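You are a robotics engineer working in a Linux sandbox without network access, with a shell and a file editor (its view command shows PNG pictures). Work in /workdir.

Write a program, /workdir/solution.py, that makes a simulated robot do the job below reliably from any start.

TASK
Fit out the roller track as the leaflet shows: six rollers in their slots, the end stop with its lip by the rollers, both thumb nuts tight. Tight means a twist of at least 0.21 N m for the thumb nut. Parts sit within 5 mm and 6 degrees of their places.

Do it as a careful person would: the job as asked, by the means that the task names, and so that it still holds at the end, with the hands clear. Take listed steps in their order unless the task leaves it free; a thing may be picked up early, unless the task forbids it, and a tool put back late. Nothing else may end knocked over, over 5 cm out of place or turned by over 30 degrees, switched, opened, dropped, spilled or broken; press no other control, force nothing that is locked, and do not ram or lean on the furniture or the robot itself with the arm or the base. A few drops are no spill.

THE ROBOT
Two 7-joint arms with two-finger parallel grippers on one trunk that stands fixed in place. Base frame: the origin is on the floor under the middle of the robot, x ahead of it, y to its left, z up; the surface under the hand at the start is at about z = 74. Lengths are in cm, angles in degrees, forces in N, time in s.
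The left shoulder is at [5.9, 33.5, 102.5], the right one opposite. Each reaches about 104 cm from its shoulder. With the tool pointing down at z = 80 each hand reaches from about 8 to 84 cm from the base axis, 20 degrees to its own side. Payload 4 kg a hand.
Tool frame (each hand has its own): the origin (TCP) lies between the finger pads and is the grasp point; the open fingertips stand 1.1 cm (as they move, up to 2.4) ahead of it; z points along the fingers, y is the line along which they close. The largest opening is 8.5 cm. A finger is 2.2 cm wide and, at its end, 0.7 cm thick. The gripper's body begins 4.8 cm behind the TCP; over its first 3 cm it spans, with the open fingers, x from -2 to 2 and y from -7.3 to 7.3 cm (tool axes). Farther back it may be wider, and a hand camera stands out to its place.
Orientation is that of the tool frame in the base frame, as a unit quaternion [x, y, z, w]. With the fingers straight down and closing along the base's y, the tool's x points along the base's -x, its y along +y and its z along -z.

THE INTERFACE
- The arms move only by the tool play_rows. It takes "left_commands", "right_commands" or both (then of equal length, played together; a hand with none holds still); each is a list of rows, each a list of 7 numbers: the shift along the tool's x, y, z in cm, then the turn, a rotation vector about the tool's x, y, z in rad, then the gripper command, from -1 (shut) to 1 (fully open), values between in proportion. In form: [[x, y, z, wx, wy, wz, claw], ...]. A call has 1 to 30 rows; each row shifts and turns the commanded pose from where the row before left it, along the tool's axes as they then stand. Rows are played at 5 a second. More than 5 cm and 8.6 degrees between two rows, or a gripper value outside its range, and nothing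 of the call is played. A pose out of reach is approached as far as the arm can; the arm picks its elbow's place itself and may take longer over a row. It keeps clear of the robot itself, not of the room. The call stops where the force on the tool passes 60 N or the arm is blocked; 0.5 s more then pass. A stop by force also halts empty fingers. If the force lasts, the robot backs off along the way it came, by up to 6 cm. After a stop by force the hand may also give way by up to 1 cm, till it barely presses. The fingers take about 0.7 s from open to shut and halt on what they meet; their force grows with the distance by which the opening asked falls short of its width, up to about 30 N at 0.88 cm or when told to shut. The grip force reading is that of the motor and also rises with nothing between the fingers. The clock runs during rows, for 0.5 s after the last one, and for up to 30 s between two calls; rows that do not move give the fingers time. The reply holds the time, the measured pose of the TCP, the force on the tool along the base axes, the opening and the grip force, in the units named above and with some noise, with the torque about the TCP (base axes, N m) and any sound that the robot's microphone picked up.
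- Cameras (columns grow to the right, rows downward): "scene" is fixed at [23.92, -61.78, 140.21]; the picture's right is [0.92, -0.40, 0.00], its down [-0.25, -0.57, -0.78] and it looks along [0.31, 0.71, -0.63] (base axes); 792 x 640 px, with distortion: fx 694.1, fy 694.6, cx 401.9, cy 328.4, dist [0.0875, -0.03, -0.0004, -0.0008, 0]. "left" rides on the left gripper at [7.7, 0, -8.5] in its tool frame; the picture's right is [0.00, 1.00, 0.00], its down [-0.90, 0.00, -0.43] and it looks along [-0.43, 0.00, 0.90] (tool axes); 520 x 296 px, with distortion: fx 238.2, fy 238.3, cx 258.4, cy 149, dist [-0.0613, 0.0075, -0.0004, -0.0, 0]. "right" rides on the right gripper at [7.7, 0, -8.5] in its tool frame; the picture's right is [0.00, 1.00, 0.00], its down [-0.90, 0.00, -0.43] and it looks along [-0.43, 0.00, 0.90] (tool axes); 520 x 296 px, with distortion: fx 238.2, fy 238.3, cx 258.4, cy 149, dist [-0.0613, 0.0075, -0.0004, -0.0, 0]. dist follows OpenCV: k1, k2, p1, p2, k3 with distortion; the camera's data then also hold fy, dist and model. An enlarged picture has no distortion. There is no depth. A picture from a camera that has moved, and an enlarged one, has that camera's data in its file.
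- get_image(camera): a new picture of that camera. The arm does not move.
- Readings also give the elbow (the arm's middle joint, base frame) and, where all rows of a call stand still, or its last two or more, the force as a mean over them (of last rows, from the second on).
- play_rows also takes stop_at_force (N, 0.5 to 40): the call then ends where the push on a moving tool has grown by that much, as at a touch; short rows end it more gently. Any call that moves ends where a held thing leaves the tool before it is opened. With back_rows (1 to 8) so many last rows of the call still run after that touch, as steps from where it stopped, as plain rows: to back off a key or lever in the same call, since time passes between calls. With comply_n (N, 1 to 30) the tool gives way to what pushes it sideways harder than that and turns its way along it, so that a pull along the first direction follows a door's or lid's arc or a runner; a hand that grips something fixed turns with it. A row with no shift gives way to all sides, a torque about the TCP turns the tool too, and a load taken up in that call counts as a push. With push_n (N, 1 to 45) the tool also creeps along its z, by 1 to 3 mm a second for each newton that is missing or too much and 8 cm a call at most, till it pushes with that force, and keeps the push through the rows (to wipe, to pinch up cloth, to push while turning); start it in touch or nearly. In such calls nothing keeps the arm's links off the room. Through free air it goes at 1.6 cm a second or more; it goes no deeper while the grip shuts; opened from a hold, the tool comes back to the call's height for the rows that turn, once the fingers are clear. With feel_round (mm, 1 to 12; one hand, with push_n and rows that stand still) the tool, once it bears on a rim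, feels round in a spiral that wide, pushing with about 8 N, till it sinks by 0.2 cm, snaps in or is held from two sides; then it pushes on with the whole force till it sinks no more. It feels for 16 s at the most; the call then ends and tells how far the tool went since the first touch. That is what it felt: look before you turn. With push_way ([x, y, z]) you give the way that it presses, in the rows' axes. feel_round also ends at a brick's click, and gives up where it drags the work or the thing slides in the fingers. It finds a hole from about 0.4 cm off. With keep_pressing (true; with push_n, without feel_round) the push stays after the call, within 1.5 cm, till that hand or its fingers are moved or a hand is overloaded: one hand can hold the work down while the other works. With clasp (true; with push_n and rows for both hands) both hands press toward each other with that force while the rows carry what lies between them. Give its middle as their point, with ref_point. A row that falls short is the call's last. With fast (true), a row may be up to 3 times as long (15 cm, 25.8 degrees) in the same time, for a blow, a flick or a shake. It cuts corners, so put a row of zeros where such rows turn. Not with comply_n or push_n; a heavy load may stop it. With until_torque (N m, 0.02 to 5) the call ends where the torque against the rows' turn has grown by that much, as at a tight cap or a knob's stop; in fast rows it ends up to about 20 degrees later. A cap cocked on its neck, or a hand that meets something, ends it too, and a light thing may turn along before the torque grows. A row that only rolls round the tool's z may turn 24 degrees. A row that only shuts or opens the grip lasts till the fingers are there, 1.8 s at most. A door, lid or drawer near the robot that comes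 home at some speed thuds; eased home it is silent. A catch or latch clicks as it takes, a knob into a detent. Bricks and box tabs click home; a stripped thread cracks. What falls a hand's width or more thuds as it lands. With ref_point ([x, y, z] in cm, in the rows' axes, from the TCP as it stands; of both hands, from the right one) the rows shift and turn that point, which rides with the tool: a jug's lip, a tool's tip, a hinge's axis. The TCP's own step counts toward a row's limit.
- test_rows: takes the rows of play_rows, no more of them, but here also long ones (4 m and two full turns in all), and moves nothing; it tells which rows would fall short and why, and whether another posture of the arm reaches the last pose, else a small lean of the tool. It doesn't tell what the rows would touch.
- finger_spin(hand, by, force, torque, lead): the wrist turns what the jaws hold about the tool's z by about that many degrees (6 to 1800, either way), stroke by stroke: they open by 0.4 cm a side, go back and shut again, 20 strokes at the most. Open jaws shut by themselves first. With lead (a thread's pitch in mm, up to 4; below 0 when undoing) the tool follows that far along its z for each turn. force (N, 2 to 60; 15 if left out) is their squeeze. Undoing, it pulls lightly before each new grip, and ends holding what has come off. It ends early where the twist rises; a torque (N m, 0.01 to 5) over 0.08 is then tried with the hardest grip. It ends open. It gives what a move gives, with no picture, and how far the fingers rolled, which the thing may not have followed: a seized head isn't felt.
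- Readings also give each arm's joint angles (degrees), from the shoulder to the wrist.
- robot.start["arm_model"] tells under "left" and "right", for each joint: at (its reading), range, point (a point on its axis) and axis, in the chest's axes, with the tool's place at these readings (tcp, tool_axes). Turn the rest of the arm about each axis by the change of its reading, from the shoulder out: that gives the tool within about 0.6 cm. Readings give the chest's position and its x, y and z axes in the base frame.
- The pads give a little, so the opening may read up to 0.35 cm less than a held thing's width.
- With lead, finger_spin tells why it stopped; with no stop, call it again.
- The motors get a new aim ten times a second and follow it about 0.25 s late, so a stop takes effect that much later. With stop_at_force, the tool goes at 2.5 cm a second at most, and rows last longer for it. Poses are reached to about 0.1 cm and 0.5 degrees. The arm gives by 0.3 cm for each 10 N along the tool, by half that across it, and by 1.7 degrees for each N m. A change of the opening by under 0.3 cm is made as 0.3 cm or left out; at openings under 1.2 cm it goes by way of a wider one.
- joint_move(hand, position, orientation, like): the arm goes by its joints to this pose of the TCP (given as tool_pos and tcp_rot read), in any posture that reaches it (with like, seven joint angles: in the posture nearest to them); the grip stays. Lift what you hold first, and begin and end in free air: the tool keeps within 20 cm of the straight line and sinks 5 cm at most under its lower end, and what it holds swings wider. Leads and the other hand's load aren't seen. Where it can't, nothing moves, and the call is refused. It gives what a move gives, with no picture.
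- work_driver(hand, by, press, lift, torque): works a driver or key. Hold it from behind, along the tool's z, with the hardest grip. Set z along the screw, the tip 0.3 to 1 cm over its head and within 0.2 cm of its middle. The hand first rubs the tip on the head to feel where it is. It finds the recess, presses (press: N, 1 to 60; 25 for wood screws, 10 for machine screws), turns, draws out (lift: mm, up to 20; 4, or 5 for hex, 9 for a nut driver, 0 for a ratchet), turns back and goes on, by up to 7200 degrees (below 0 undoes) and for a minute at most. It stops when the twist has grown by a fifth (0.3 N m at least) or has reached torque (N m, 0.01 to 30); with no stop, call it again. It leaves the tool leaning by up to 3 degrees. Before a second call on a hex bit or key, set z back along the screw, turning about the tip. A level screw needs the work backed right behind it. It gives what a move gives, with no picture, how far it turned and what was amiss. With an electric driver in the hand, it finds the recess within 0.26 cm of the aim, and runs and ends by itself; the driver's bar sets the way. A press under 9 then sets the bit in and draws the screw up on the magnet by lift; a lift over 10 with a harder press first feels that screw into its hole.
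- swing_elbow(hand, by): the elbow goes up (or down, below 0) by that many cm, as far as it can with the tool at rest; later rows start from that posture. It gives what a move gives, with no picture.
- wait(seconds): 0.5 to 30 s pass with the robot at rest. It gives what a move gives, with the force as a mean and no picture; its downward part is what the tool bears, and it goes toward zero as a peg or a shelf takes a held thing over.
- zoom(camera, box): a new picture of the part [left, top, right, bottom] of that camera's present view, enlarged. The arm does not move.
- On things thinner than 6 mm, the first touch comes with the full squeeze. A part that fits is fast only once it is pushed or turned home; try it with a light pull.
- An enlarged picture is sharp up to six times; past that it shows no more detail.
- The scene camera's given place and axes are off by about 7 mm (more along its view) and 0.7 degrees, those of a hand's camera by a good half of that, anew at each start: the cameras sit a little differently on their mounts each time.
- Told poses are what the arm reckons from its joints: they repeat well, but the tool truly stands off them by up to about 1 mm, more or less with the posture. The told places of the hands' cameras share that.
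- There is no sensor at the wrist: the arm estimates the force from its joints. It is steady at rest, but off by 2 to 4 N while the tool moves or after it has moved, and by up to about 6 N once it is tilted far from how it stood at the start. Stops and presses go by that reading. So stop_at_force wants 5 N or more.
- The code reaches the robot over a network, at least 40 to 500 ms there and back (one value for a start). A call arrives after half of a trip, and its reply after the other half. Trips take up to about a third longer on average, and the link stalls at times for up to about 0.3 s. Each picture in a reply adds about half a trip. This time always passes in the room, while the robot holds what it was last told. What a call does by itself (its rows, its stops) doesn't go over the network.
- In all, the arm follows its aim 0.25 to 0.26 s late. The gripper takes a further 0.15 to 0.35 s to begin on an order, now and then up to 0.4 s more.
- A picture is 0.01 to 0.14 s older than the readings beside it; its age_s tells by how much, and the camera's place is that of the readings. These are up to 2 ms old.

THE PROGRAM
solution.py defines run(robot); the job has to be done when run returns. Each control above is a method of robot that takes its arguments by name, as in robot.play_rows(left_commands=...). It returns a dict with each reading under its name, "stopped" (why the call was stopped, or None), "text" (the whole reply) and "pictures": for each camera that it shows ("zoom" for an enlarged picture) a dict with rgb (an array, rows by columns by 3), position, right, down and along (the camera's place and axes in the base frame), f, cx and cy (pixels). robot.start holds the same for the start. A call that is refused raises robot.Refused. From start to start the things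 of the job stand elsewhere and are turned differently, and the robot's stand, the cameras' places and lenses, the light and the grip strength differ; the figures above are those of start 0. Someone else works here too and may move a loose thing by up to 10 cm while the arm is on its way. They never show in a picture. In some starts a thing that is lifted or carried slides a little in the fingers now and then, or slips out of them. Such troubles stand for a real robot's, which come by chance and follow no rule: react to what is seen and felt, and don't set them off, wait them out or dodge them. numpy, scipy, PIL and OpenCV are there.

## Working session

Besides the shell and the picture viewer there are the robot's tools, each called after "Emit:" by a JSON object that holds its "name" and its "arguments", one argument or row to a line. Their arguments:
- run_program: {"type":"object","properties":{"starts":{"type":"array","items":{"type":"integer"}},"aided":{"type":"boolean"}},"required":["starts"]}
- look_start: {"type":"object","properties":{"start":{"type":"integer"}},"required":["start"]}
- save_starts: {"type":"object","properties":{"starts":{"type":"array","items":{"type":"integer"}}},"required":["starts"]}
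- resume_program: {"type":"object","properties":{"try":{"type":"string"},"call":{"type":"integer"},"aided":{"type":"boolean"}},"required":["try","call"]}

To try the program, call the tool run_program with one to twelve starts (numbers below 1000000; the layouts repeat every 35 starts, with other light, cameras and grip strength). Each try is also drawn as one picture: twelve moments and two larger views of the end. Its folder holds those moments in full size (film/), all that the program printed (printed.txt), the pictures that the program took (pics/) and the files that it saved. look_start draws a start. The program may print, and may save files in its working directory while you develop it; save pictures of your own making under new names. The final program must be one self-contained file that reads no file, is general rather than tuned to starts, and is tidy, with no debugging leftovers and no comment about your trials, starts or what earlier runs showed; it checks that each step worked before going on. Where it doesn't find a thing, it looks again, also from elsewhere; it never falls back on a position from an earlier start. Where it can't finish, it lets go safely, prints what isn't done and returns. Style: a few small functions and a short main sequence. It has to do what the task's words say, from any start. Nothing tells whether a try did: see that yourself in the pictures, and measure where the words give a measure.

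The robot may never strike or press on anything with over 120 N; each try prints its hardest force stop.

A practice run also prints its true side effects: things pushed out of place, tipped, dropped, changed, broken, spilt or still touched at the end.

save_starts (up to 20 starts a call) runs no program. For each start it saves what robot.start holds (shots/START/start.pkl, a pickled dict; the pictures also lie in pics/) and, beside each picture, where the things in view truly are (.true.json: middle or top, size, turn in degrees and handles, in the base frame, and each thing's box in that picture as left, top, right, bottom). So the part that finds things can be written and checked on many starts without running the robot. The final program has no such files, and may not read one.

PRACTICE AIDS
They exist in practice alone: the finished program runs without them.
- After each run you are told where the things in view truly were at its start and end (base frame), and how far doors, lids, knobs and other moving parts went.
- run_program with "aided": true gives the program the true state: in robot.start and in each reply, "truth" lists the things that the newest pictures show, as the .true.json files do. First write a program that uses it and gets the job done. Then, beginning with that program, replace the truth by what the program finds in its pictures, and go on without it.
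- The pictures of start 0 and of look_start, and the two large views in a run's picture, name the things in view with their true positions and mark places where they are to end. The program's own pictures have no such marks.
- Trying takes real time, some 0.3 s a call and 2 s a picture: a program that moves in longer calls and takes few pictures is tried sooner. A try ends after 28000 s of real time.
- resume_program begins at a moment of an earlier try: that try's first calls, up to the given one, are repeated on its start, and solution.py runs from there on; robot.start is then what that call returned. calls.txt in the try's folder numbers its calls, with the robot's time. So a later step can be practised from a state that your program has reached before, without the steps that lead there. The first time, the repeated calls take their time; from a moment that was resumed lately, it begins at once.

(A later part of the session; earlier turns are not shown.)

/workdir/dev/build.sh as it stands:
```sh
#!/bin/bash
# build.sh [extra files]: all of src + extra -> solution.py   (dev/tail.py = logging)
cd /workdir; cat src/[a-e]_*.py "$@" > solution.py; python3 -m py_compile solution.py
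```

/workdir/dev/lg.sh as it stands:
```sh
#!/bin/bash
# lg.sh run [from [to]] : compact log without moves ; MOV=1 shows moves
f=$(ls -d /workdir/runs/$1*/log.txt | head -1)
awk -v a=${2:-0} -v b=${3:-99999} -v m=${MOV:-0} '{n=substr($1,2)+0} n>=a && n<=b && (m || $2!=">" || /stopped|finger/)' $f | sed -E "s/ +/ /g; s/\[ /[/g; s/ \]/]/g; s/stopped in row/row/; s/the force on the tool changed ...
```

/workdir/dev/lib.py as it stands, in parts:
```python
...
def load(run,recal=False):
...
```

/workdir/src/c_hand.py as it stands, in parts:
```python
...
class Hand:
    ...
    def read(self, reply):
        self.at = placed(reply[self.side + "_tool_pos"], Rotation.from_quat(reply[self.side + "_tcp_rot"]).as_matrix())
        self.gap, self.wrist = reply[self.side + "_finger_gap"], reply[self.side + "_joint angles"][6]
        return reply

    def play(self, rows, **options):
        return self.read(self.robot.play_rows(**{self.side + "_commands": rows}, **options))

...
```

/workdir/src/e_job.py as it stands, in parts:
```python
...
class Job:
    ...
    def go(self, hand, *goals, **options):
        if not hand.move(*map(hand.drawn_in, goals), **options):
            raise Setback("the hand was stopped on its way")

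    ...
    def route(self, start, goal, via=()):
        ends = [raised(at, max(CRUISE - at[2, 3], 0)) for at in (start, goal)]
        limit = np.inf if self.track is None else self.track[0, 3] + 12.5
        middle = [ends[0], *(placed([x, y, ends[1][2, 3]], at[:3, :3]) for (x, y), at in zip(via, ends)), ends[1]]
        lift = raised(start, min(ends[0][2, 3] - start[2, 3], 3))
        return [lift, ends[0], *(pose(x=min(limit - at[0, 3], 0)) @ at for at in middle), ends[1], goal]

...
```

```bash
cd /workdir; W=230 dev/lg.sh 032_start202 0 75; echo; W=230 dev/lg.sh 032_start205 150
```

```text
[26] survey track [59.98 -3.85 74. .05 . .] mounts [.03 -.05 -.28 .36] [.37 .26 -.76 .12] cpu 66
[26] loose steel [56.5 50.7 76.3 9.7 -.1] steel [58.5 38.5 76.3 9.4 -.] steel [59. -23.7 76.3 157.1 -.] steel [61.5 -17.9 76.3 155.8 -.] rubber [57.5 44.5 76.3 10. .1] rubber [64. -12.2 76.3 156.3 -.] stop [72. 32.9 74. 88.3 -.] n
[26] PLAN nut left aside cost 11.8 take [58. 5. 77. 150. . .] give [45. -1. 77. 135. . .]
[30] measure nut [58.09 5.43 74.8 . . .] sh 1.00 [1. 1.] ERR [-.01 .03 .] .0 true [58.1, 5.4, 74.8] tilt 0
[32] measure nut [58.18 5.39 74.94 . . .] sh 1.00 [1. 1.] ERR [.08 -.01 .14] .0 true [58.1, 5.4, 74.8] tilt 0
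[33] SETBACK in pick the fingers met something
[57] survey track [59.98 -3.85 74. .05 . .] mounts [.03 -.05 -.28 .36] [.37 .26 -.76 .12] cpu 160
[57] loose steel [58.5 38.5 76.3 9.7 -.] steel [61.5 -17.8 76.3 155.9 -.] steel [5.890e+01 -2.370e+01 7.630e+01 1.567e+02 -1.000e-01] steel [56.4 50.8 76.3 9.7 -.] rubber [64. -12.2 76.3 156.2 -.] rubber [57.4 44.6 76.3 9.5 -.] st
[57] PLAN nut left aside cost 12.1 take [60. 14. 77. 165. -2. -8.] give [45. -1. 77. 120. -7. -4.]
[61] measure nut [59.8 13.49 74.84 . . .] sh 1.00 [1. 1.] ERR [. -.01 .04] .0 true [59.8, 13.5, 74.8] tilt 0
[63] measure nut [59.85 13.51 74.98 . . .] sh 1.00 [1. 1.] ERR [.05 .01 .18] .0 true [59.8, 13.5, 74.8] tilt 0
[65] gripping nut gap 2.92 ERR [.03 . .15] .0 true [59.8, 13.5, 74.8] tilt 0
[67] sight nut slip [.06 .01 .1 -.01 0 -.] goal [-.04 .06 . .] miss [-.07 -.21 11.47 .2] sh [1. 1. 1. .96] ERR [.06 -.06 .17] .0 true [45.6, -.7, 86.1] tilt 0
[69] sight nut slip [.06 .01 .1 -.01 0 -.] goal [-.03 .06 . .] miss [-.07 -.2 11.47 .2] sh [1. 1. 1. .95] ERR [.06 -.06 .17] .0 true [45.6, -.7, 86.1] tilt 0
[75] sight nut slip [.03 .01 .08 -.01 0 -.] goal [-.04 .09 . -.] miss [.04 -.57 3.82 .85] sh [1. 1. 1. .76] ERR [.02 -.06 .12] .0 true [45.9, -.4, 78.5] tilt 1
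 File "solution.py", line 1102, in run
 _run(LOG)
 ~~~~^^^^^
 File "solution.py", line 991, in run
 job.fit_part(place)
 ~~~~~~~~~~~~^^^^^^^
 File "solution.py", line 978, in fit_part
 if self.bring(place):
 ~~~~~~~~~~^^^^^^^
 File "solution.py", line 1083, in _limited
 if j.setbacks >= 4 or LOG.n > 260 + _LIMIT: raise RuntimeError('too many setbacks')
 ^^^^^^^^^^^^^^^^^^^^^^^^^^^^^^^^^^^^^^^
RuntimeError: too many setbacks


[150] measure rubber [52.6 -16.77 76.29 8.19 -.1 .] sh .89 [.89 .89] ERR [. .03 -.01] .2 true [52.6, -16.8, 76.3] tilt 90
[152] gripping rubber gap 3.04 ERR [0 .03 -.01] .2 true [52.6, -16.8, 76.3] tilt 90
[154] sight rubber slip [.05 -.01 .04 -.08 -.18 -.] goal [.01 .04 . .06] miss [-.02 .02 8.81 -.29] sh [.86 .86 .85 .84] ERR [-.06 .04 .11] -.0 true [60.1, -2.0, 86.7] tilt 90
[156] sight rubber slip [.05 -.02 .03 -.1 -.09 -.] goal [0 .04 . .06] miss [-.09 .09 2.99 -.2] sh [.89 .88 .89 .78] ERR [-.01 .08 .09] -.0 true [60.1, -2.1, 80.9] tilt 90
[161] > play_r r 12 {saf: 7} t=322.1 [59.94 -1.91 79.71 -180. -.23 -.11] gap 3.04 F [-1.4, -.6, .5] Tz .24 q7 -46.6 {'stopped': "row 12 (right hand): F was asked; the commanded pose now lies on the row's line, as far along as the 
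[162] sight rubber slip [.05 -.01 -.01 -.1 .14 -.] goal [-.01 .01 . .03] miss [.01 -.06 .11 .25] sh [.73 .74 .73 .77] ERR [-.01 -.01 .11] .1 true [60.0, -1.9, 78.0] tilt 90
[165] measure rubber [60.02 -1.87 77.98 -179.88 -.02 .] sh .84 [.83 .84] ERR [.02 .03 -.02] .1 true [60.0, -1.9, 78.0] tilt 90
[165] released rubber off [-.01 -.11 -.02 .1 -.02 .] ERR [.02 .03 -.02] .1 true [60.0, -1.9, 78.0] tilt 90
[165] PLAN stop left final cost 16.8 take [72. 23. 78. -86. . .] give [60. -7. 83. -180. 0 .]
[169] measure stop [72.72 22.79 73.97 89.91 -.01 .1] sh .16 [. .16] ERR [-.27 6.09 -.03] -5.1 true [73.0, 16.7, 76.5] tilt 0
[169] SETBACK in pick the part is not where it was
[194] survey track [60.01 -8.78 74. .03 . .] mounts [-.04 .18 .58 .08] [-.17 -.04 -.08 -.03] cpu 96
[194] loose stop [73. 16.7 74.6 94.7 .1] nut [45.5 -2.9 74.8 . .] nut [74.4 -3.1 74.9 . .]
[194] SETBACK in next_move no such part is in sight and within reach
[218] survey track [60.01 -8.78 74. .03 . .] mounts [-.04 .18 .58 .08] [-.17 -.04 -.08 -.03] cpu 119
[218] loose stop [72.9 16.7 74.2 94.7 -.1] nut [45.5 -2.9 74.9 . .] nut [74.3 -3.1 74.9 . .]
[218] PLAN stop left final cost 19.2 take [72. 17. 79. -85. . 1.] give [60. -7. 83. -180. 0 .]
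[222] measure stop [72.86 16.7 74.23 94.3 -.07 8.76] sh .65 [.65 .65] ERR [.24 .02 .2] -.7 true [73.0, 16.7, 76.5] tilt 0
[224] measure stop [72.69 16.66 74.21 92.7 .14 8.75] sh .44 [.44 .44] ERR [.07 -.02 .18] -2.3 true [73.0, 16.7, 76.5] tilt 0
[224] SETBACK in pick the part is not where it was
[249] survey track [60.01 -8.78 74. .03 . .] mounts [-.04 .18 .58 .08] [-.17 -.04 -.08 -.03] cpu 139
[249] loose stop [73. 16.7 74.5 94.6 .3] nut [74.3 -3.1 74.9 . .] nut [45.5 -2.9 74.8 . .]
[249] SETBACK in next_move no such part is in sight and within reach
[273] survey track [60.01 -8.78 74. .03 . .] mounts [-.04 .18 .58 .08] [-.17 -.04 -.08 -.03] cpu 155
[273] loose stop [73. 16.7 74.5 94.6 .3] nut [45.5 -2.9 74.9 . .] nut [74.3 -3.1 74.9 . .]
[273] Traceback (most recent call last):
[273] END cpu 155
```

```bash
cd /workdir; MOV=1 W=330 dev/lg.sh 032_start202 26 36 | grep ">"; MOV=1 W=330 dev/lg.sh 032_start202 63 90 | grep ">"; python3 - <<'E'
import pickle,numpy as np
d=pickle.load(open('runs/032_start202/log.pkl','rb'))
for p in d['pics']:
    if p['n'] in (4,6,8,10,12,14,30,32,61,63,67,69,75,77,83): print(p['n'],p['camera'],p['state']['left_joint angles'],p['state']['left_elbow'],p['state']['left_tool_pos'],p['state']['right_tool_pos'],p['state']['right_elbow'])
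E
```

```text
[27] > play_r l 2 t=86.3 [37.94 42. 100.08 90.16 -.08 -.24] gap 4.52 F [-1.1, -.3, .1] Tz -.06 q7 58.1 
[28] > play_r r 21 t=91.3 [38.05 -42.01 99.91 -89.84 -.24 -.08] gap 8.53 F [1.1, -1.8, 1.3] Tz .17 q7 99.8 
[29] > play_r l 17 t=95.5 [57.67 6.07 88.53 149.04 -.3 .2] gap 4.52 F [-.1, 1.3, 2.3] Tz -.08 q7 -36.3 
[31] > play_r l 16 {saf: 10} t=100.4 [58.29 5.59 78.61 150.45 -.08 .14] gap 4.52 F [-1.2, -.5, .0] Tz -.06 q7 -39.9 
[33] > play_r l 4 {saf: 10} t=101.3 [58.29 5.59 78.63 150.45 -.08 .14] gap 4.52 F [-1.2, -.6, .1] Tz -.04 q7 -39.9 
[34] > play_r l 8 t=103.3 [58.31 5.88 84.34 150.68 -.03 -.11] gap 4.52 F [-.2, .8, 1.5] Tz -.19 q7 -37.5 
[35] > play_r l 2 t=104.9 [58.28 5.84 84.32 150.57 -.42 -.25] gap 8.53 F [.0, .6, .2] Tz -.07 q7 -37.6 
[36] > play_r l 24 t=110.7 [49.71 17.34 99.98 14.93 .23 .03] gap 8.53 F [-1.7, -1.7, -.1] Tz -.03 q7 95.7 
[64] > play_r l 4 {saf: 10} t=195.8 [59.57 13.59 77.26 164.8 -1.96 -7.72] gap 4.52 F [-.3, -.7, -.1] Tz .04 q7 -50.4 
[65] > play_r l 2 t=197.4 [59.58 13.61 77.25 164.8 -1.96 -7.72] gap 2.92 F [-.2, -.8, -.1] Tz .05 q7 -50.4 
[66] > play_r l 15 t=202.8 [45.51 -.45 88.59 120.08 -7.31 -3.73] gap 2.92 F [-1.3, -.4, .3] Tz -.07 q7 -30.9 
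[68] > play_r l 13 t=203.8 [45.51 -.45 88.59 120.08 -7.31 -3.73] gap 2.92 F [-1.3, -.4, .3] Tz -.08 q7 -30.9 
[70] > play_r l 12 t=205.3 [45.57 -.28 85.75 120.6 -7.77 -3.89] gap 2.92 F [-2.5, .2, .5] Tz .03 q7 -34.7 
[71] > play_r l 9 t=206.4 [45.72 -.32 83.94 120.6 -7.48 -4.32] gap 2.92 F [-.4, -.2, 1.4] Tz .05 q7 -35.1 
[72] > play_r l 7 t=207.4 [45.72 -.24 82.99 121.11 -7.46 -4.35] gap 2.92 F [-1.7, .1, 1.6] Tz .11 q7 -36.2 
[73] > play_r l 6 t=208.4 [45.75 -.22 82.06 121.11 -7.46 -4.35] gap 2.92 F [-.8, -1.0, .4] Tz -.05 q7 -36.5 
[74] > play_r l 19 {saf: 7} t=210.0 [45.76 -.16 80.93 121.01 -7.72 -4.33] gap 2.92 F [-1.9, -.4, .1] Tz .1 q7 -37.5 
[76] > play_r l 5 t=211.7 [45.79 -.16 79.09 121.01 -7.72 -4.33] gap 2.92 F [-1.5, -1.1, .8] Tz .03 q7 -38.0 
[77] > play_r l 4 t=212.5 [45.8 -.16 79.11 121.01 -7.72 -4.33] gap 2.92 F [-1.5, -1.1, .8] Tz .05 q7 -38.0 
[79] > play_r l 3 t=213.4 [45.78 -.07 79.01 121.01 -7.72 -4.33] gap 2.92 F [-1.3, -.3, .1] Tz .11 q7 -38.4 
[80] > play_r l 3 t=214.2 [45.77 -.09 78.91 121.01 -7.62 -4.39] gap 2.92 F [-1.0, -.3, -.1] Tz .03 q7 -38.4 
[81] > play_r l 3 t=214.9 [45.76 -.09 78.91 121.01 -7.72 -4.33] gap 2.92 F [-1.0, -.3, -.1] Tz .03 q7 -38.4 
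[82] > play_r l 3 t=215.9 [45.61 -.04 78.44 120.5 -7.74 -4.29] gap 2.92 F [-.6, .1, .9] Tz .07 q7 -38.3 
[83] > play_r l 7 {saf: 7} t=216.9 [45.7 -.01 78.25 121.01 -7.62 -4.39] gap 2.92 F [-.4, -.8, 1.1] Tz .06 q7 -38.8 
[85] > play_r l 3 t=218.2 [45.73 -.07 79.08 121.11 -7.62 -4.39] gap 2.92 F [-1.7, -.3, -2.0] Tz -.02 q7 -38.5 
[86] > play_r l 4 t=219.0 [45.72 -.05 79.08 121.01 -7.62 -4.39] gap 2.92 F [-1.8, -.8, .8] Tz -.03 q7 -38.4 
[88] > play_r l 3 t=219.9 [45.72 -.07 78.98 121.01 -7.62 -4.39] gap 2.92 F [-1.6, -1.6, .5] Tz -.02 q7 -38.4 
[89] > play_r l 3 t=220.9 [45.69 .04 78.79 121.01 -7.3 -4.04] gap 2.92 F [-1.1, -1.6, .1] Tz -.02 q7 -38.2 
[90] > play_r l 2 t=221.8 [45.68 .03 78.7 121.01 -7.2 -4.1] gap 2.92 F [-1.3, -.2, .2] Tz .05 q7 -38.2 
6 left [154.8, -47.4, 95.2, 86.9, 47.2, 88.5, 105.6] [34.21, 44.9, 131.39] [49.84, 17.75, 100.02] [38.0, -42.05, 100.03] [10.2, -35.7, 144.29]
8 left [139.2, -48.5, 113.4, 71.8, 43.3, 85.4, 69.7] [30.48, 52.31, 130.78] [59.84, 40.86, 97.91] [38.01, -42.04, 100.02] [10.2, -35.7, 144.29]
10 left [167.4, -50.4, 117.7, 68.9, 43.3, 84.1, 46.0] [37.59, 38.59, 129.71] [59.9, 16.71, 95.89] [38.0, -42.05, 100.03] [10.2, -35.7, 144.29]
12 left [153.6, -27.4, 137.4, 97.4, 35.2, 40.7, -32.0] [23.69, 40.01, 140.0] [62.75, 28.8, 98.07] [38.01, -42.04, 100.03] [10.2, -35.7, 144.29]
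14 left [175.0, -52.5, 136.7, 67.4, 34.7, 72.7, -37.0] [39.1, 34.2, 128.41] [62.91, 15.87, 88.46] [38.01, -42.04, 100.03] [10.2, -35.7, 144.29]
30 left [175.3, -72.5, 89.8, 71.1, 73.1, 95.5, -36.3] [45.9, 35.09, 115.7] [57.67, 6.07, 88.53] [38.05, -42.01, 99.91] [9.8, -37.79, 144.09]
32 left [175.4, -81.2, 93.6, 74.4, 80.5, 89.0, -39.9] [47.4, 35.1, 109.49] [58.29, 5.59, 78.61] [38.05, -42.02, 99.9] [9.8, -37.79, 144.09]
61 left [165.0, -55.8, 116.3, 89.9, 59.2, 63.1, -47.0] [39.7, 40.49, 126.6] [58.48, 13.9, 84.96] [37.83, -41.8, 100.22] [9.39, -39.5, 143.89]
63 left [167.0, -61.5, 120.6, 90.5, 64.9, 57.5, -50.5] [42.11, 39.8, 122.99] [59.47, 13.51, 78.69] [37.82, -41.81, 100.22] [9.39, -39.5, 143.89]
67 left [175.3, -65.4, 91.1, 96.0, 69.4, 79.1, -30.9] [44.0, 34.9, 120.57] [45.51, -0.45, 88.59] [37.82, -41.81, 100.22] [9.39, -39.5, 143.89]
69 left [175.3, -65.4, 91.1, 96.0, 69.4, 79.1, -30.9] [44.0, 34.9, 120.57] [45.51, -0.45, 88.59] [37.82, -41.81, 100.22] [9.39, -39.5, 143.89]
75 left [175.3, -77.6, 89.9, 101.0, 82.9, 80.6, -37.5] [46.89, 35.2, 112.11] [45.76, -0.16, 80.93] [37.82, -41.81, 100.22] [9.39, -39.5, 143.89]
```

View /workdir/runs/032_start202/film.png

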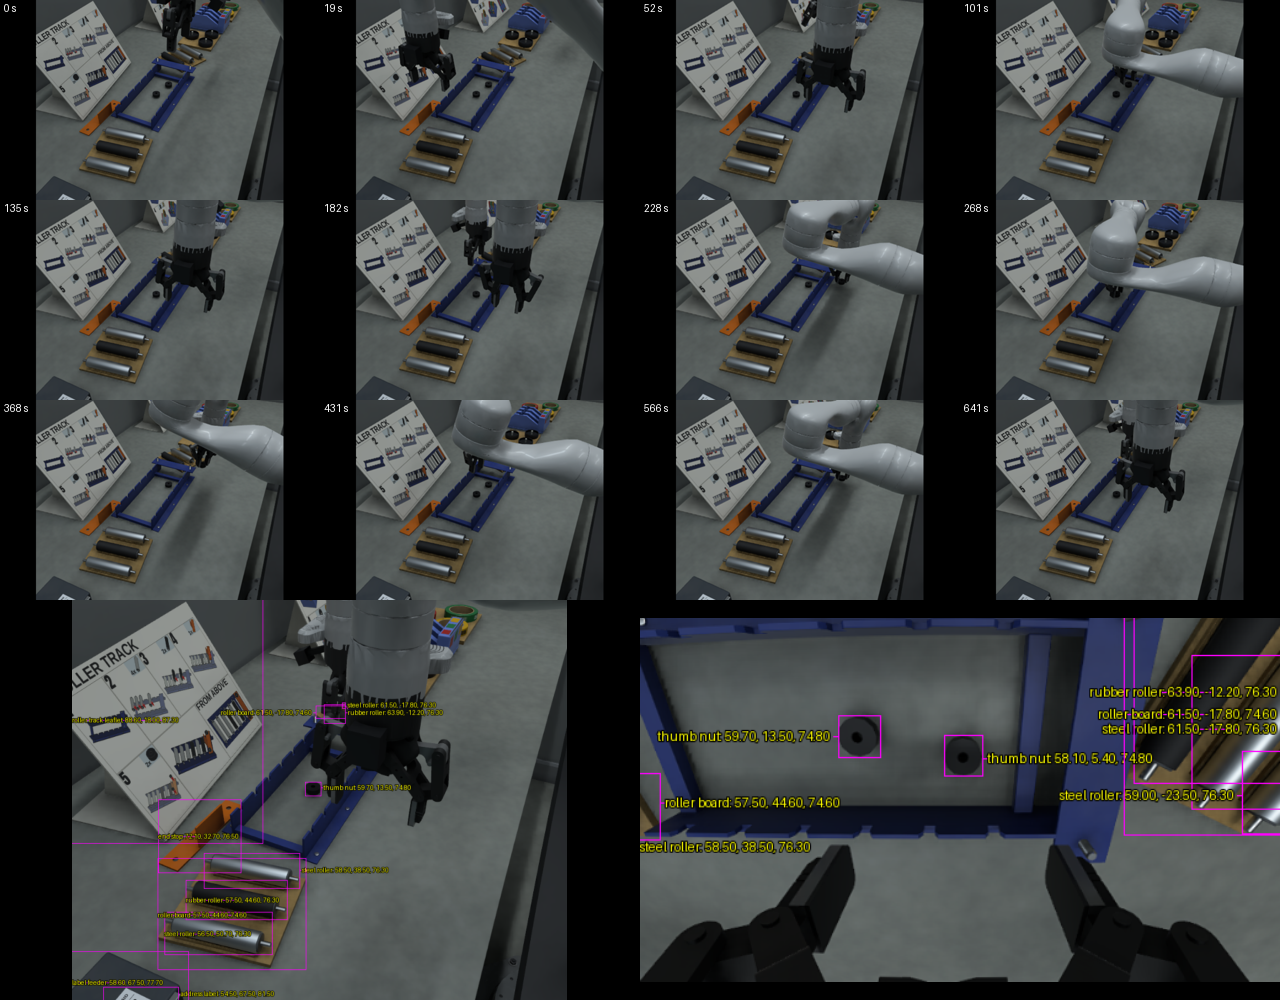

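```bash
cd /workdir; python3 - <<'E'
import pickle,numpy as np,glob
for s in range(35):
    d=pickle.load(open(f'shots/{s}/start.pkl','rb'))
    print(s,d['left_joint angles'],d['right_joint angles'],d['left_tool_pos'],d['right_tool_pos'],d['chest position']) if s%4==0 or s==27 or min(d['left_joint angles'][1],d['right_joint angles'][1])<10 else 0
for f in sorted(glob.glob('runs/0[0-3]*/log.pkl')):
    try: d=pickle.load(open(f,'rb'))
    except Exception as e: continue
    if 'pics' not in d: continue
    q=np.array([[p['state']['left_joint angles'],p['state']['right_joint angles']] for p in d['pics']])
    if len(q): print(f[5:17],'first',q[0,0,:3],q[0,1,:3],'min q2',q[:,:,1].min(0),'max|q1|',abs(q[:,:,0]).max(0)) if q[:,:,1].min()<5 or abs(q[:,:,0]).max()>100 else 0
E
MOV=1 W=200 dev/lg.sh 032_start202 0 6
```

```text
0 [-11.6, 19.4, -49.5, 86.9, 14.8, 80.5, 141.3] [-4.0, 18.8, -41.5, 83.0, 12.4, 82.8, 142.4] [42.89, 16.58, 106.35] [43.43, -15.04, 107.68] [-0.02, -0.01, 102.47]
1 [-2.3, 9.6, -26.1, 87.3, 4.2, 83.9, 156.1] [-10.7, 16.8, -45.7, 84.3, 12.0, 83.8, 144.9] [41.11, 20.59, 109.86] [42.67, -17.31, 108.78] [-0.0, -0.01, 102.47]
4 [-8.7, 25.1, -35.3, 84.2, 14.5, 75.4, 152.1] [-29.1, 28.9, -65.0, 81.9, 26.2, 85.3, 144.9] [49.81, 21.44, 102.02] [48.32, -24.91, 106.4] [-0.01, -0.01, 102.48]
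8 [3.2, 14.8, -28.4, 79.7, 7.0, 87.2, 148.8] [-6.1, 31.5, -42.8, 79.0, 21.3, 77.7, 143.1] [43.04, 16.24, 110.86] [51.63, -17.03, 101.17] [0.0, -0.0, 102.46]
12 [3.4, 17.3, -32.1, 78.0, 9.1, 87.3, 145.3] [-16.6, 28.2, -51.9, 78.0, 22.0, 84.0, 145.9] [43.63, 14.55, 110.41] [50.04, -21.2, 105.84] [0.0, 0.0, 102.48]
16 [-27.9, 34.6, -70.8, 83.3, 32.9, 84.8, 137.4] [-2.7, 15.4, -36.0, 79.4, 9.0, 88.1, 147.4] [49.1, 23.3, 104.01] [42.83, -16.67, 111.24] [0.01, 0.01, 102.48]
20 [14.8, 20.8, -24.2, 70.9, 8.4, 90.1, 142.4] [-31.4, 33.2, -69.1, 88.2, 31.3, 80.3, 140.0] [44.83, 10.12, 111.1] [48.19, -25.2, 102.05] [-0.01, -0.01, 102.48]
24 [140.2, -37.0, 93.9, 85.1, 36.8, 91.5, 135.9] [-27.2, 17.3, -63.7, 84.2, 15.4, 87.9, 144.0] [48.01, 25.59, 106.79] [41.31, -20.23, 110.97] [0.0, 0.01, 102.48]
27 [-40.4, 27.6, -70.1, 89.9, 26.1, 81.0, 148.2] [0.0, 32.4, -39.6, 72.0, 20.1, 82.3, 142.3] [45.88, 29.13, 104.46] [52.49, -13.99, 103.37] [-0.01, 0.02, 102.47]
28 [-6.3, 20.7, -25.3, 87.4, 9.1, 73.9, 159.9] [-23.3, 18.2, -59.8, 88.4, 15.8, 82.4, 142.8] [48.68, 24.18, 102.36] [41.69, -19.31, 107.7] [-0.0, 0.0, 102.49]
32 [-0.2, 12.9, -29.1, 81.9, 6.3, 86.8, 151.3] [-34.0, 20.3, -73.7, 86.9, 19.5, 87.3, 140.4] [42.34, 18.12, 110.91] [40.85, -21.12, 109.97] [0.01, -0.0, 102.48]
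029_start74/ first [-12.9  47.  -77.3] [-76.   34.5 -93. ] min q2 [23.3 34.5] max|q1| [ 76.1 109.8]
032_start202 first [173.9 -51.2  97.3] [-26.4   6.9 -11.7] min q2 [-82.8   6.9] max|q1| [175.5  75.3]
[1] > play_r r 18 t=4.2 [38.01 -42.02 100.02 -89.92 -.08 -.08] gap 8.53 F [-.5, -1.3, 3.1] Tz .2 q7 104.2 
[2] > play_r l 12 t=7.2 [52.98 7.91 103.97 .11 . .] gap 8.53 F [-.9, .9, .3] Tz .02 q7 119.0 
[4] > play_r l 2 t=12.6 [52.97 7.93 103.97 .11 . .] gap 8.53 F [-.9, .9, .4] Tz .01 q7 119.0 
[5] > play_r l 9 t=15.0 [49.84 17.75 100.02 15.4 .21 .14] gap 8.53 F [1.2, .5, 1.1] Tz -.18 q7 105.6 
 File "solution.py", line 1102, in run
 _run(LOG)
 ~~~~^^^^^
 File "solution.py", line 991, in run
 job.fit_part(place)
 ~~~~~~~~~~~~^^^^^^^
 File "solution.py", line 978, in fit_part
 if self.bring(place):
 ~~~~~~~~~~^^^^^^^
 File "solution.py", line 1083, in _limited
 if j.setbacks >= 4 or LOG.n > 260 + _LIMIT: raise RuntimeError('too many setbacks')
 ^^^^^^^^^^^^^^^^^^^^^^^^^^^^^^^^^^^^^^^
RuntimeError: too many setbacks
```

Emit:
{"name": "save_starts", "arguments": {
  "starts": [202]
}}

```text
shots/202: start.pkl, pics/000_scene.true.json, pics/000_right.true.json, pics/000_left.true.json
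```

Emit:
{"name": "save_starts", "arguments": {
  "starts": [400,401,402,403,404,405,406,407,408,409,410,411,412,413,414,415,416,417,418,419]
}}

```text
shots/400: start.pkl, pics/000_scene.true.json, pics/000_right.true.json, pics/000_left.true.json
shots/401: start.pkl, pics/000_scene.true.json, pics/000_right.true.json, pics/000_left.true.json
shots/402: start.pkl, pics/000_scene.true.json, pics/000_right.true.json, pics/000_left.true.json
shots/403: start.pkl, pics/000_scene.true.json, pics/000_right.true.json, pics/000_left.true.json
shots/404: start.pkl, pics/000_scene.true.json, pics/000_right.true.json, pics/000_left.true.json
shots/405: start.pkl, pics/000_scene.true.json, pics/000_right.true.json, pics/000_left.true.json
shots/406: start.pkl, pics/000_scene.true.json, pics/000_right.true.json, pics/000_left.true.json
shots/407: start.pkl, pics/000_scene.true.json, pics/000_right.true.json, pics/000_left.true.json
shots/408: start.pkl, pics/000_scene.true.json, pics/000_right.true.json, pics/000_left.true.json
shots/409: start.pkl, pics/000_scene.true.json, pics/000_right.true.json, pics/000_left.true.json
shots/410: start.pkl, pics/000_scene.true.json, pics/000_right.true.json, pics/000_left.true.json
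shots/411: start.pkl, pics/000_scene.true.json, pics/000_right.true.json, pics/000_left.true.json
shots/412: start.pkl, pics/000_scene.true.json, pics/000_right.true.json, pics/000_left.true.json
shots/413: start.pkl, pics/000_scene.true.json, pics/000_right.true.json, pics/000_left.true.json
shots/414: start.pkl, pics/000_scene.true.json, pics/000_right.true.json, pics/000_left.true.json
shots/415: start.pkl, pics/000_scene.true.json, pics/000_right.true.json, pics/000_left.true.json
shots/416: start.pkl, pics/000_scene.true.json, pics/000_right.true.json, pics/000_left.true.json
shots/417: start.pkl, pics/000_scene.true.json, pics/000_right.true.json, pics/000_left.true.json
shots/418: start.pkl, pics/000_scene.true.json, pics/000_right.true.json, pics/000_left.true.json
shots/419: start.pkl, pics/000_scene.true.json, pics/000_right.true.json, pics/000_left.true.json
```

Emit:
{"name": "save_starts", "arguments": {
  "starts": [420,421,422,423,424,425,426,427,428,429,430,431,432,433,434,435,436,437,438,439]
}}

```text
shots/420: start.pkl, pics/000_scene.true.json, pics/000_right.true.json, pics/000_left.true.json
shots/421: start.pkl, pics/000_scene.true.json, pics/000_right.true.json, pics/000_left.true.json
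shots/422: start.pkl, pics/000_scene.true.json, pics/000_right.true.json, pics/000_left.true.json
shots/423: start.pkl, pics/000_scene.true.json, pics/000_right.true.json, pics/000_left.true.json
shots/424: start.pkl, pics/000_scene.true.json, pics/000_right.true.json, pics/000_left.true.json
shots/425: start.pkl, pics/000_scene.true.json, pics/000_right.true.json, pics/000_left.true.json
shots/426: start.pkl, pics/000_scene.true.json, pics/000_right.true.json, pics/000_left.true.json
shots/427: start.pkl, pics/000_scene.true.json, pics/000_right.true.json, pics/000_left.true.json
shots/428: start.pkl, pics/000_scene.true.json, pics/000_right.true.json, pics/000_left.true.json
shots/429: start.pkl, pics/000_scene.true.json, pics/000_right.true.json, pics/000_left.true.json
shots/430: start.pkl, pics/000_scene.true.json, pics/000_right.true.json, pics/000_left.true.json
shots/431: start.pkl, pics/000_scene.true.json, pics/000_right.true.json, pics/000_left.true.json
shots/432: start.pkl, pics/000_scene.true.json, pics/000_right.true.json, pics/000_left.true.json
shots/433: start.pkl, pics/000_scene.true.json, pics/000_right.true.json, pics/000_left.true.json
shots/434: start.pkl, pics/000_scene.true.json, pics/000_right.true.json, pics/000_left.true.json
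shots/435: start.pkl, pics/000_scene.true.json, pics/000_right.true.json, pics/000_left.true.json
shots/436: start.pkl, pics/000_scene.true.json, pics/000_right.true.json, pics/000_left.true.json
shots/437: start.pkl, pics/000_scene.true.json, pics/000_right.true.json, pics/000_left.true.json
shots/438: start.pkl, pics/000_scene.true.json, pics/000_right.true.json, pics/000_left.true.json
shots/439: start.pkl, pics/000_scene.true.json, pics/000_right.true.json, pics/000_left.true.json
```

Emit:
{"name": "save_starts", "arguments": {
  "starts": [440,441,442,443,444,445,446,447,448,449,450,451,452,453,454,455,456,457,458,459]
}}

```text
shots/440: start.pkl, pics/000_scene.true.json, pics/000_right.true.json, pics/000_left.true.json
shots/441: start.pkl, pics/000_scene.true.json, pics/000_right.true.json, pics/000_left.true.json
shots/442: start.pkl, pics/000_scene.true.json, pics/000_right.true.json, pics/000_left.true.json
shots/443: start.pkl, pics/000_scene.true.json, pics/000_right.true.json, pics/000_left.true.json
shots/444: start.pkl, pics/000_scene.true.json, pics/000_right.true.json, pics/000_left.true.json
shots/445: start.pkl, pics/000_scene.true.json, pics/000_right.true.json, pics/000_left.true.json
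shots/446: start.pkl, pics/000_scene.true.json, pics/000_right.true.json, pics/000_left.true.json
shots/447: start.pkl, pics/000_scene.true.json, pics/000_right.true.json, pics/000_left.true.json
shots/448: start.pkl, pics/000_scene.true.json, pics/000_right.true.json, pics/000_left.true.json
shots/449: start.pkl, pics/000_scene.true.json, pics/000_right.true.json, pics/000_left.true.json
shots/450: start.pkl, pics/000_scene.true.json, pics/000_right.true.json, pics/000_left.true.json
shots/451: start.pkl, pics/000_scene.true.json, pics/000_right.true.json, pics/000_left.true.json
shots/452: start.pkl, pics/000_scene.true.json, pics/000_right.true.json, pics/000_left.true.json
shots/453: start.pkl, pics/000_scene.true.json, pics/000_right.true.json, pics/000_left.true.json
shots/454: start.pkl, pics/000_scene.true.json, pics/000_right.true.json, pics/000_left.true.json
shots/455: start.pkl, pics/000_scene.true.json, pics/000_right.true.json, pics/000_left.true.json
shots/456: start.pkl, pics/000_scene.true.json, pics/000_right.true.json, pics/000_left.true.json
shots/457: start.pkl, pics/000_scene.true.json, pics/000_right.true.json, pics/000_left.true.json
shots/458: start.pkl, pics/000_scene.true.json, pics/000_right.true.json, pics/000_left.true.json
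shots/459: start.pkl, pics/000_scene.true.json, pics/000_right.true.json, pics/000_left.true.json
```

```bash
cd /workdir; df -h . | tail -1; cat > dev/t64.py <<'E'
import pickle,numpy as np,glob
np.set_printoptions(suppress=True,linewidth=200,precision=1)
Q=[];P=[]
for f in sorted(glob.glob('/workdir/shots/*/start.pkl')):
    d=pickle.load(open(f,'rb'))
    for h in('left','right'):
        q=np.array(d[h+'_joint angles'])
        if q[1]<3 or q[5]<40 or abs(q[4])>60 or q[6]<100 or abs(q[0])>70: print(f.split('/')[3],h,q,d[h+'_tool_pos'],d[h+'_elbow'])
        else: Q.append(q);P.append(np.r_[np.abs(d[h+'_tool_pos']),d['chest position'],d[h+'_tcp_rot']])
print(len(Q),np.min(Q,0),np.max(Q,0));print(np.min(P,0),np.max(P,0))
E
python3 dev/t64.py
```

```text
/dev/vda        252G  5.0G   77G   7% /
18 left [  29.5   26.1   52.3   87.4  -21.    76.7 -155.3] [50.97, 36.58, 101.72] [22.89, 24.3, 139.99]
202 left [132.4 -44.1  77.7  88.4  43.6  99.7 129.8] [45.61, 29.56, 107.93] [26.22, 53.59, 133.1]
24 left [140.2 -37.   93.9  85.1  36.8  91.5 135.9] [48.01, 25.59, 106.79] [25.79, 47.91, 136.49]
403 left [  42.6   23.3   70.1   95.4  -22.4   77.3 -148.8] [45.84, 37.38, 102.78] [19.3, 22.11, 140.89]
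406 right [125.  -26.6  79.5  92.7  26.2  92.1 134.4] [38.92, -24.47, 110.93] [17.31, -47.31, 140.39]
187 [-46.6   8.1 -87.3  70.3   3.2  72.1 132.9] [ 33.6  45.8 -11.   93.1  45.3  94.  167.6]
[ 37.3   4.9 100.4  -0.   -0.  102.5  -0.    1.   -0.   -0. ] [ 52.8  35.4 111.5   0.    0.  102.5   0.    1.    0.    0. ]
```

```bash
cd /workdir; cat > dev/e5.py <<'E'

def run(robot):
    job = Job(robot)
    for hand in job.hands:
        s = hand.side
        print(s, 'start', robot.start[s + '_joint angles'])
        job.go(hand, *job.route(hand.at, hand.rest))
        r = hand.play([[0] * 6 + [1]])
        q = r[s + '_joint angles']; print('  rest', q, r[s + '_elbow'], r['clock'])
        if q[1] < 0 or abs(q[2]) > 100 or q[2] > 20:
            try:
                r = hand.read(robot.joint_move(hand=s, position=r[s + '_tool_pos'], orientation=r[s + '_tcp_rot'], like=[-45, 15, -40, 100, 10, 65, 100]))
                print('  after', r[s + '_joint angles'], r[s + '_elbow'], r[s + '_tool_pos'], r['clock'], r['stopped'])
            except robot.Refused as e: print('  refused', e)
E
dev/build.sh dev/e5.py
```

```text
(no output)
```

Emit:
{"name": "run_program", "arguments": {
  "starts": [24,202,406,18,403]
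}}

```text
start 24: the program ran to its end; ended at 18 s after 5 calls; force stops 0; side effects: none; picture: runs/037_start24/film.png
truly, at the start (base frame, cm): steel roller middle [77.0, -24.8, 76.3], turned 97.0 degrees; steel roller middle [62.3, 46.1, 76.3], turned 122.0 degrees; steel roller middle [77.7, -31.0, 76.3], turned 97.0 degrees; rubber roller middle [65.6, 40.8, 76.3], turned 122.0 degrees; steel roller middle [68.9, 35.6, 76.3], turned 122.0 degrees; rubber roller middle [76.3, -18.7, 76.3], turned 97.0 degrees; end stop middle [84.7, 19.8, 76.5], turned -1.0 degrees; thumb nut middle [71.7, 13.9, 74.8], turned 104.0 degrees; thumb nut middle [69.7, 7.9, 74.8], turned -134.0 degrees; roller board middle [65.6, 40.8, 74.6], turned -58.0 degrees
truly, at the end (base frame, cm): steel roller middle [77.0, -24.8, 76.3], turned 97.0 degrees; steel roller middle [62.3, 46.1, 76.3], turned 122.0 degrees; steel roller middle [77.7, -31.0, 76.3], turned 97.0 degrees; rubber roller middle [65.6, 40.8, 76.3], turned 122.0 degrees; steel roller middle [68.9, 35.6, 76.3], turned 122.0 degrees; rubber roller middle [76.3, -18.7, 76.3], turned 97.0 degrees; end stop middle [84.7, 19.8, 76.5], turned -1.0 degrees; thumb nut middle [71.7, 13.9, 74.8], turned 104.0 degrees; thumb nut middle [69.7, 7.9, 74.8], turned -134.0 degrees; tape hub middle [65.3, -40.6, 76.4], turned 90.0 degrees; tape hub middle [65.3, -51.4, 76.4], turned 90.0 degrees; roller board middle [65.6, 40.8, 74.6], turned -58.0 degrees; address label middle [64.6, 62.5, 81.5], turned -90.0 degrees; teal mailer right inner wall middle [47.3, 69.2, 74.1], turned to 0.0 degrees (shut 90.0, open 0.0); teal mailer right wall top middle [47.3, 72.4, 74.1], turned to 0.0 degrees (shut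 90.0, open 0.0); hub board middle [70.0, -46.0, 74.6], turned -90.0 degrees
truly, parts that move: teal mailer right inner wall turns from 90 (shut) to 0 (open) degrees: 0 at the start, 0 to 0 on the way, 0 at the end; teal mailer right wall top turns from 90 (shut) to 0 (open) degrees: 0 at the start, 0 to 0 on the way, 0 at the end; teal mailer right front ear turns from 90 (shut) to 0 (open) degrees: -0 at the start, -0 to -0 on the way, -0 at the end; teal mailer right outer wall turns from 90 (shut) to 0 (open) degrees: -0 at the start, -0 to -0 on the way, -0 at the end
left start [140.2, -37.0, 93.9, 85.1, 36.8, 91.5, 135.9]
  rest [99.2, -16.7, 102.7, 110.0, 17.6, 67.5, 87.0] [9.1, 44.1, 143.01] 5.1
  after [-46.4, 9.3, -35.2, 107.3, 6.1, 65.7, 99.2] [10.0, 38.09, 144.1] [37.95, 42.02, 99.97] 12.5 None
right start [-27.2, 17.3, -63.7, 84.2, 15.4, 87.9, 144.0]
  rest [-49.3, 9.4, -38.6, 107.5, 6.7, 65.4, 98.5] [9.71, -38.4, 144.11] 17.7

start 202: the program ran to its end; ended at 17 s after 5 calls; force stops 0; side effects: none; picture: runs/037_start202/film.png
truly, at the start (base frame, cm): steel roller middle [61.5, -17.8, 76.3], turned 66.0 degrees; steel roller middle [56.5, 50.7, 76.3], turned 99.0 degrees; steel roller middle [59.0, -23.5, 76.3], turned 66.0 degrees; rubber roller middle [57.5, 44.6, 76.3], turned 99.0 degrees; steel roller middle [58.5, 38.5, 76.3], turned 99.0 degrees; rubber roller middle [63.9, -12.2, 76.3], turned 66.0 degrees; end stop middle [72.1, 32.7, 76.5], turned -2.0 degrees; thumb nut middle [58.1, 5.4, 74.8], turned -177.0 degrees; thumb nut middle [59.8, 13.5, 74.8], turned -57.0 degrees; roller board middle [61.5, -17.8, 74.6], turned -114.0 degrees; tape hub middle [55.3, -35.6, 76.4], turned 90.0 degrees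; roller board middle [57.5, 44.6, 74.6], turned -81.0 degrees; hub board middle [60.0, -41.0, 74.6], turned -90.0 degrees
truly, at the end (base frame, cm): steel roller middle [61.5, -17.8, 76.3], turned 66.0 degrees; steel roller middle [56.5, 50.7, 76.3], turned 99.0 degrees; steel roller middle [59.0, -23.5, 76.3], turned 66.0 degrees; rubber roller middle [57.5, 44.6, 76.3], turned 99.0 degrees; steel roller middle [58.5, 38.5, 76.3], turned 99.0 degrees; rubber roller middle [63.9, -12.2, 76.3], turned 66.0 degrees; end stop middle [72.1, 32.7, 76.5], turned -2.0 degrees; thumb nut middle [58.1, 5.4, 74.8], turned -177.0 degrees; thumb nut middle [59.8, 13.5, 74.8], turned -57.0 degrees; tape hub middle [55.3, -46.4, 76.4], turned 90.0 degrees; tape hub middle [55.3, -35.6, 76.4], turned 90.0 degrees; roller board middle [57.5, 44.6, 74.6], turned -81.0 degrees; hub board middle [60.0, -41.0, 74.6], turned -90.0 degrees; address label middle [54.5, 67.5, 81.5], turned -90.0 degrees; tape hub middle [64.7, -41.0, 76.4], turned 90.0 degrees; triple tape dispenser middle [61.5, -62.0, 78.6], turned -90.0 degrees
truly, parts that move: teal mailer right inner wall turns from 90 (shut) to 0 (open) degrees: 0 at the start, 0 to 0 on the way, 0 at the end; teal mailer right wall top turns from 90 (shut) to 0 (open) degrees: 0 at the start, 0 to 0 on the way, 0 at the end
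left start [132.4, -44.1, 77.7, 88.4, 43.6, 99.7, 129.8]
  rest [97.7, -30.2, 86.9, 110.1, 31.3, 74.4, 69.5] [9.9, 53.3, 139.2] 5.0
  after [-45.9, 8.7, -34.1, 107.8, 5.4, 65.1, 100.1] [9.7, 37.8, 144.1] [37.96, 42.01, 100.0] 12.1 None
right start [2.5, 21.6, -37.4, 83.4, 13.2, 79.4, 139.6]
  rest [-26.3, 7.2, -11.7, 108.1, 1.7, 65.2, 104.2] [10.3, -35.8, 144.21] 17.1

start 406: the program ran to its end; ended at 18 s after 5 calls; force stops 0; side effects: none; picture: runs/037_start406/film.png
truly, at the start (base frame, cm): steel roller middle [49.8, -33.3, 76.3], turned 99.0 degrees; steel roller middle [56.8, 35.4, 76.3], turned 95.0 degrees; steel roller middle [50.8, -39.4, 76.3], turned 99.0 degrees; rubber roller middle [57.3, 29.2, 76.3], turned 95.0 degrees; steel roller middle [57.8, 23.1, 76.3], turned 95.0 degrees; rubber roller middle [48.8, -27.1, 76.3], turned 99.0 degrees; end stop middle [74.4, 5.2, 76.5], turned -3.0 degrees; thumb nut middle [57.1, -6.8, 74.8], turned 96.0 degrees; thumb nut middle [73.2, -14.1, 74.8], turned -125.0 degrees; roller board middle [49.8, -33.3, 74.6], turned -81.0 degrees; roller board middle [57.3, 29.2, 74.6], turned -85.0 degrees
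truly, at the end (base frame, cm): steel roller middle [49.8, -33.3, 76.3], turned 99.0 degrees; steel roller middle [56.8, 35.4, 76.3], turned 95.0 degrees; steel roller middle [50.8, -39.4, 76.3], turned 99.0 degrees; rubber roller middle [57.3, 29.2, 76.3], turned 95.0 degrees; steel roller middle [57.8, 23.1, 76.3], turned 95.0 degrees; rubber roller middle [48.8, -27.1, 76.3], turned 99.0 degrees; end stop middle [74.4, 5.2, 76.5], turned -3.0 degrees; thumb nut middle [57.1, -6.8, 74.8], turned 96.0 degrees; address label middle [54.6, 52.5, 81.5], turned -90.0 degrees; roller board middle [49.8, -33.3, 74.6], turned -81.0 degrees; tape hub middle [55.3, -50.6, 76.4], turned 90.0 degrees; teal mailer right inner wall middle [37.3, 59.2, 74.1], turned to 0.0 degrees (shut 90.0, open 0.0); label feeder middle [58.6, 52.5, 77.7], turned -90.0 degrees; teal mailer right wall top middle [37.3, 62.4, 74.1], turned to 0.0 degrees (shut 90.0, open 0.0); roller board middle [57.3, 29.2, 74.6], turned -85.0 degrees; teal mailer right outer wall middle [37.3, 65.7, 74.1], turned to -0.0 degrees (shut 90.0, open 0.0)
truly, parts that move: teal mailer right inner wall turns from 90 (shut) to 0 (open) degrees: 0 at the start, 0 to 0 on the way, 0 at the end; teal mailer right lid wing turns from 90 (shut) to 0 (open) degrees: 0 at the start, 0 to 0 on the way, 0 at the end; teal mailer right wall top turns from 90 (shut) to 0 (open) degrees: 0 at the start, 0 to 0 on the way, 0 at the end; teal mailer right outer wall turns from 90 (shut) to 0 (open) degrees: -0 at the start, -0 to -0 on the way, -0 at the end
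left start [11.9, 20.3, -26.1, 76.4, 8.7, 85.3, 142.6]
  rest [-16.5, 6.6, -0.5, 108.4, 0.1, 65.1, 105.9] [10.51, 34.89, 144.29] 5.2
right start [125.0, -26.6, 79.5, 92.7, 26.2, 92.1, 134.4]
  rest [98.5, -17.5, 101.2, 110.1, 18.6, 67.6, 85.8] [9.1, -44.71, 142.8] 10.7
  after [-46.2, 8.8, -34.8, 107.6, 5.8, 65.3, 99.2] [9.81, -37.91, 144.1] [37.98, -42.0, 100.06] 18.0 None

start 18: the program ran to its end; ended at 16 s after 5 calls; force stops 0; side effects: none; picture: runs/037_start18/film.png
truly, at the start (base frame, cm): steel roller middle [56.7, -13.4, 76.3], turned 79.0 degrees; steel roller middle [59.5, 54.9, 76.3], turned 65.0 degrees; steel roller middle [55.6, -19.5, 76.3], turned 79.0 degrees; rubber roller middle [56.9, 49.3, 76.3], turned 65.0 degrees; steel roller middle [54.3, 43.7, 76.3], turned 65.0 degrees; rubber roller middle [57.9, -7.3, 76.3], turned 79.0 degrees; end stop middle [75.0, 34.5, 76.5], turned -4.0 degrees; thumb nut middle [62.6, 16.7, 74.8], turned -70.0 degrees; thumb nut middle [76.2, 8.1, 74.8], turned 145.0 degrees; roller board middle [56.9, 49.3, 74.6], turned -115.0 degrees; roller board middle [56.7, -13.4, 74.6], turned -101.0 degrees; address label middle [54.6, 72.5, 81.5], turned -90.0 degrees; tape hub middle [55.3, -30.6, 76.4], turned 90.0 degrees; label feeder middle [58.6, 72.5, 77.7], turned -90.0 degrees
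truly, at the end (base frame, cm): steel roller middle [56.7, -13.4, 76.3], turned 79.0 degrees; steel roller middle [59.5, 54.9, 76.3], turned 65.0 degrees; rubber roller middle [56.9, 49.3, 76.3], turned 65.0 degrees; steel roller middle [54.3, 43.7, 76.3], turned 65.0 degrees; rubber roller middle [57.9, -7.3, 76.3], turned 79.0 degrees; end stop middle [75.0, 34.5, 76.5], turned -4.0 degrees; thumb nut middle [62.6, 16.7, 74.8], turned -70.0 degrees; thumb nut middle [76.2, 8.1, 74.8], turned 145.0 degrees; tape hub middle [55.3, -41.4, 76.4], turned 90.0 degrees; tape hub middle [55.3, -30.6, 76.4], turned 90.0 degrees; roller board middle [56.9, 49.3, 74.6], turned -115.0 degrees; hub board middle [60.0, -36.0, 74.6], turned -90.0 degrees; triple tape dispenser middle [61.5, -57.0, 78.6], turned -90.0 degrees; tape hub middle [64.7, -36.0, 76.4], turned 90.0 degrees; address label middle [54.6, 72.5, 81.5], turned -90.0 degrees; roller board middle [56.7, -13.4, 74.6], turned -101.0 degrees
left start [29.5, 26.1, 52.3, 87.4, -21.0, 76.7, -155.3]
  rest [-8.2, 6.1, 8.5, 109.1, -1.0, 64.6, 106.7] [10.39, 34.22, 144.32] 10.2
right start [33.6, 16.7, -11.0, 89.0, 3.3, 74.6, 135.0]
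  rest [-0.2, 6.2, 17.4, 109.1, -1.9, 64.9, 108.3] [10.71, -33.6, 144.32] 15.4

start 403: the program ran to its end; ended at 19 s after 6 calls; force stops 0; side effects: none; picture: runs/037_start403/film.png
truly, at the start (base frame, cm): steel roller middle [56.7, -13.4, 76.3], turned 79.0 degrees; steel roller middle [59.5, 55.0, 76.3], turned 65.0 degrees; steel roller middle [55.6, -19.5, 76.3], turned 79.0 degrees; rubber roller middle [56.9, 49.3, 76.3], turned 65.0 degrees; steel roller middle [54.3, 43.7, 76.3], turned 65.0 degrees; rubber roller middle [57.9, -7.3, 76.3], turned 79.0 degrees; end stop middle [75.0, 34.6, 76.5], turned -4.0 degrees; thumb nut middle [62.6, 16.8, 74.8], turned -70.0 degrees; thumb nut middle [76.2, 8.2, 74.8], turned 145.0 degrees; roller board middle [56.9, 49.3, 74.6], turned -115.0 degrees; roller board middle [56.7, -13.4, 74.6], turned -101.0 degrees; tape hub middle [55.3, -30.6, 76.4], turned 90.0 degrees; address label middle [54.5, 72.5, 81.5], turned -90.0 degrees
truly, at the end (base frame, cm): steel roller middle [56.7, -13.4, 76.3], turned 79.0 degrees; steel roller middle [59.5, 55.0, 76.3], turned 65.0 degrees; steel roller middle [55.6, -19.5, 76.3], turned 79.0 degrees; rubber roller middle [56.9, 49.3, 76.3], turned 65.0 degrees; steel roller middle [54.3, 43.7, 76.3], turned 65.0 degrees; rubber roller middle [57.9, -7.3, 76.3], turned 79.0 degrees; end stop middle [75.0, 34.6, 76.5], turned -4.0 degrees; thumb nut middle [62.6, 16.8, 74.8], turned -70.0 degrees; thumb nut middle [76.2, 8.2, 74.8], turned 145.0 degrees; tape hub middle [55.3, -41.4, 76.4], turned 90.0 degrees; tape hub middle [55.3, -30.6, 76.4], turned 90.0 degrees; roller board middle [56.9, 49.3, 74.6], turned -115.0 degrees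; hub board middle [60.0, -36.0, 74.6], turned -90.0 degrees; triple tape dispenser middle [61.5, -57.0, 78.6], turned -90.0 degrees; tape hub middle [64.7, -36.0, 76.4], turned 90.0 degrees; address label middle [54.5, 72.5, 81.5], turned -90.0 degrees
left start [42.6, 23.3, 70.1, 95.4, -22.4, 77.3, -148.8]
  rest [4.2, 6.1, 22.7, 109.3, -2.8, 64.8, 109.7] [10.72, 33.2, 144.28] 10.0
  after [-46.1, 8.7, -34.2, 107.8, 5.4, 64.9, 100.0] [9.7, 37.81, 144.09] [38.04, 42.02, 99.99] 13.6 None
right start [22.8, 22.9, -16.5, 70.3, 6.4, 87.7, 141.7]
  rest [-7.7, 6.4, 9.0, 108.8, -0.8, 65.0, 107.1] [10.61, -34.2, 144.3] 18.6
```

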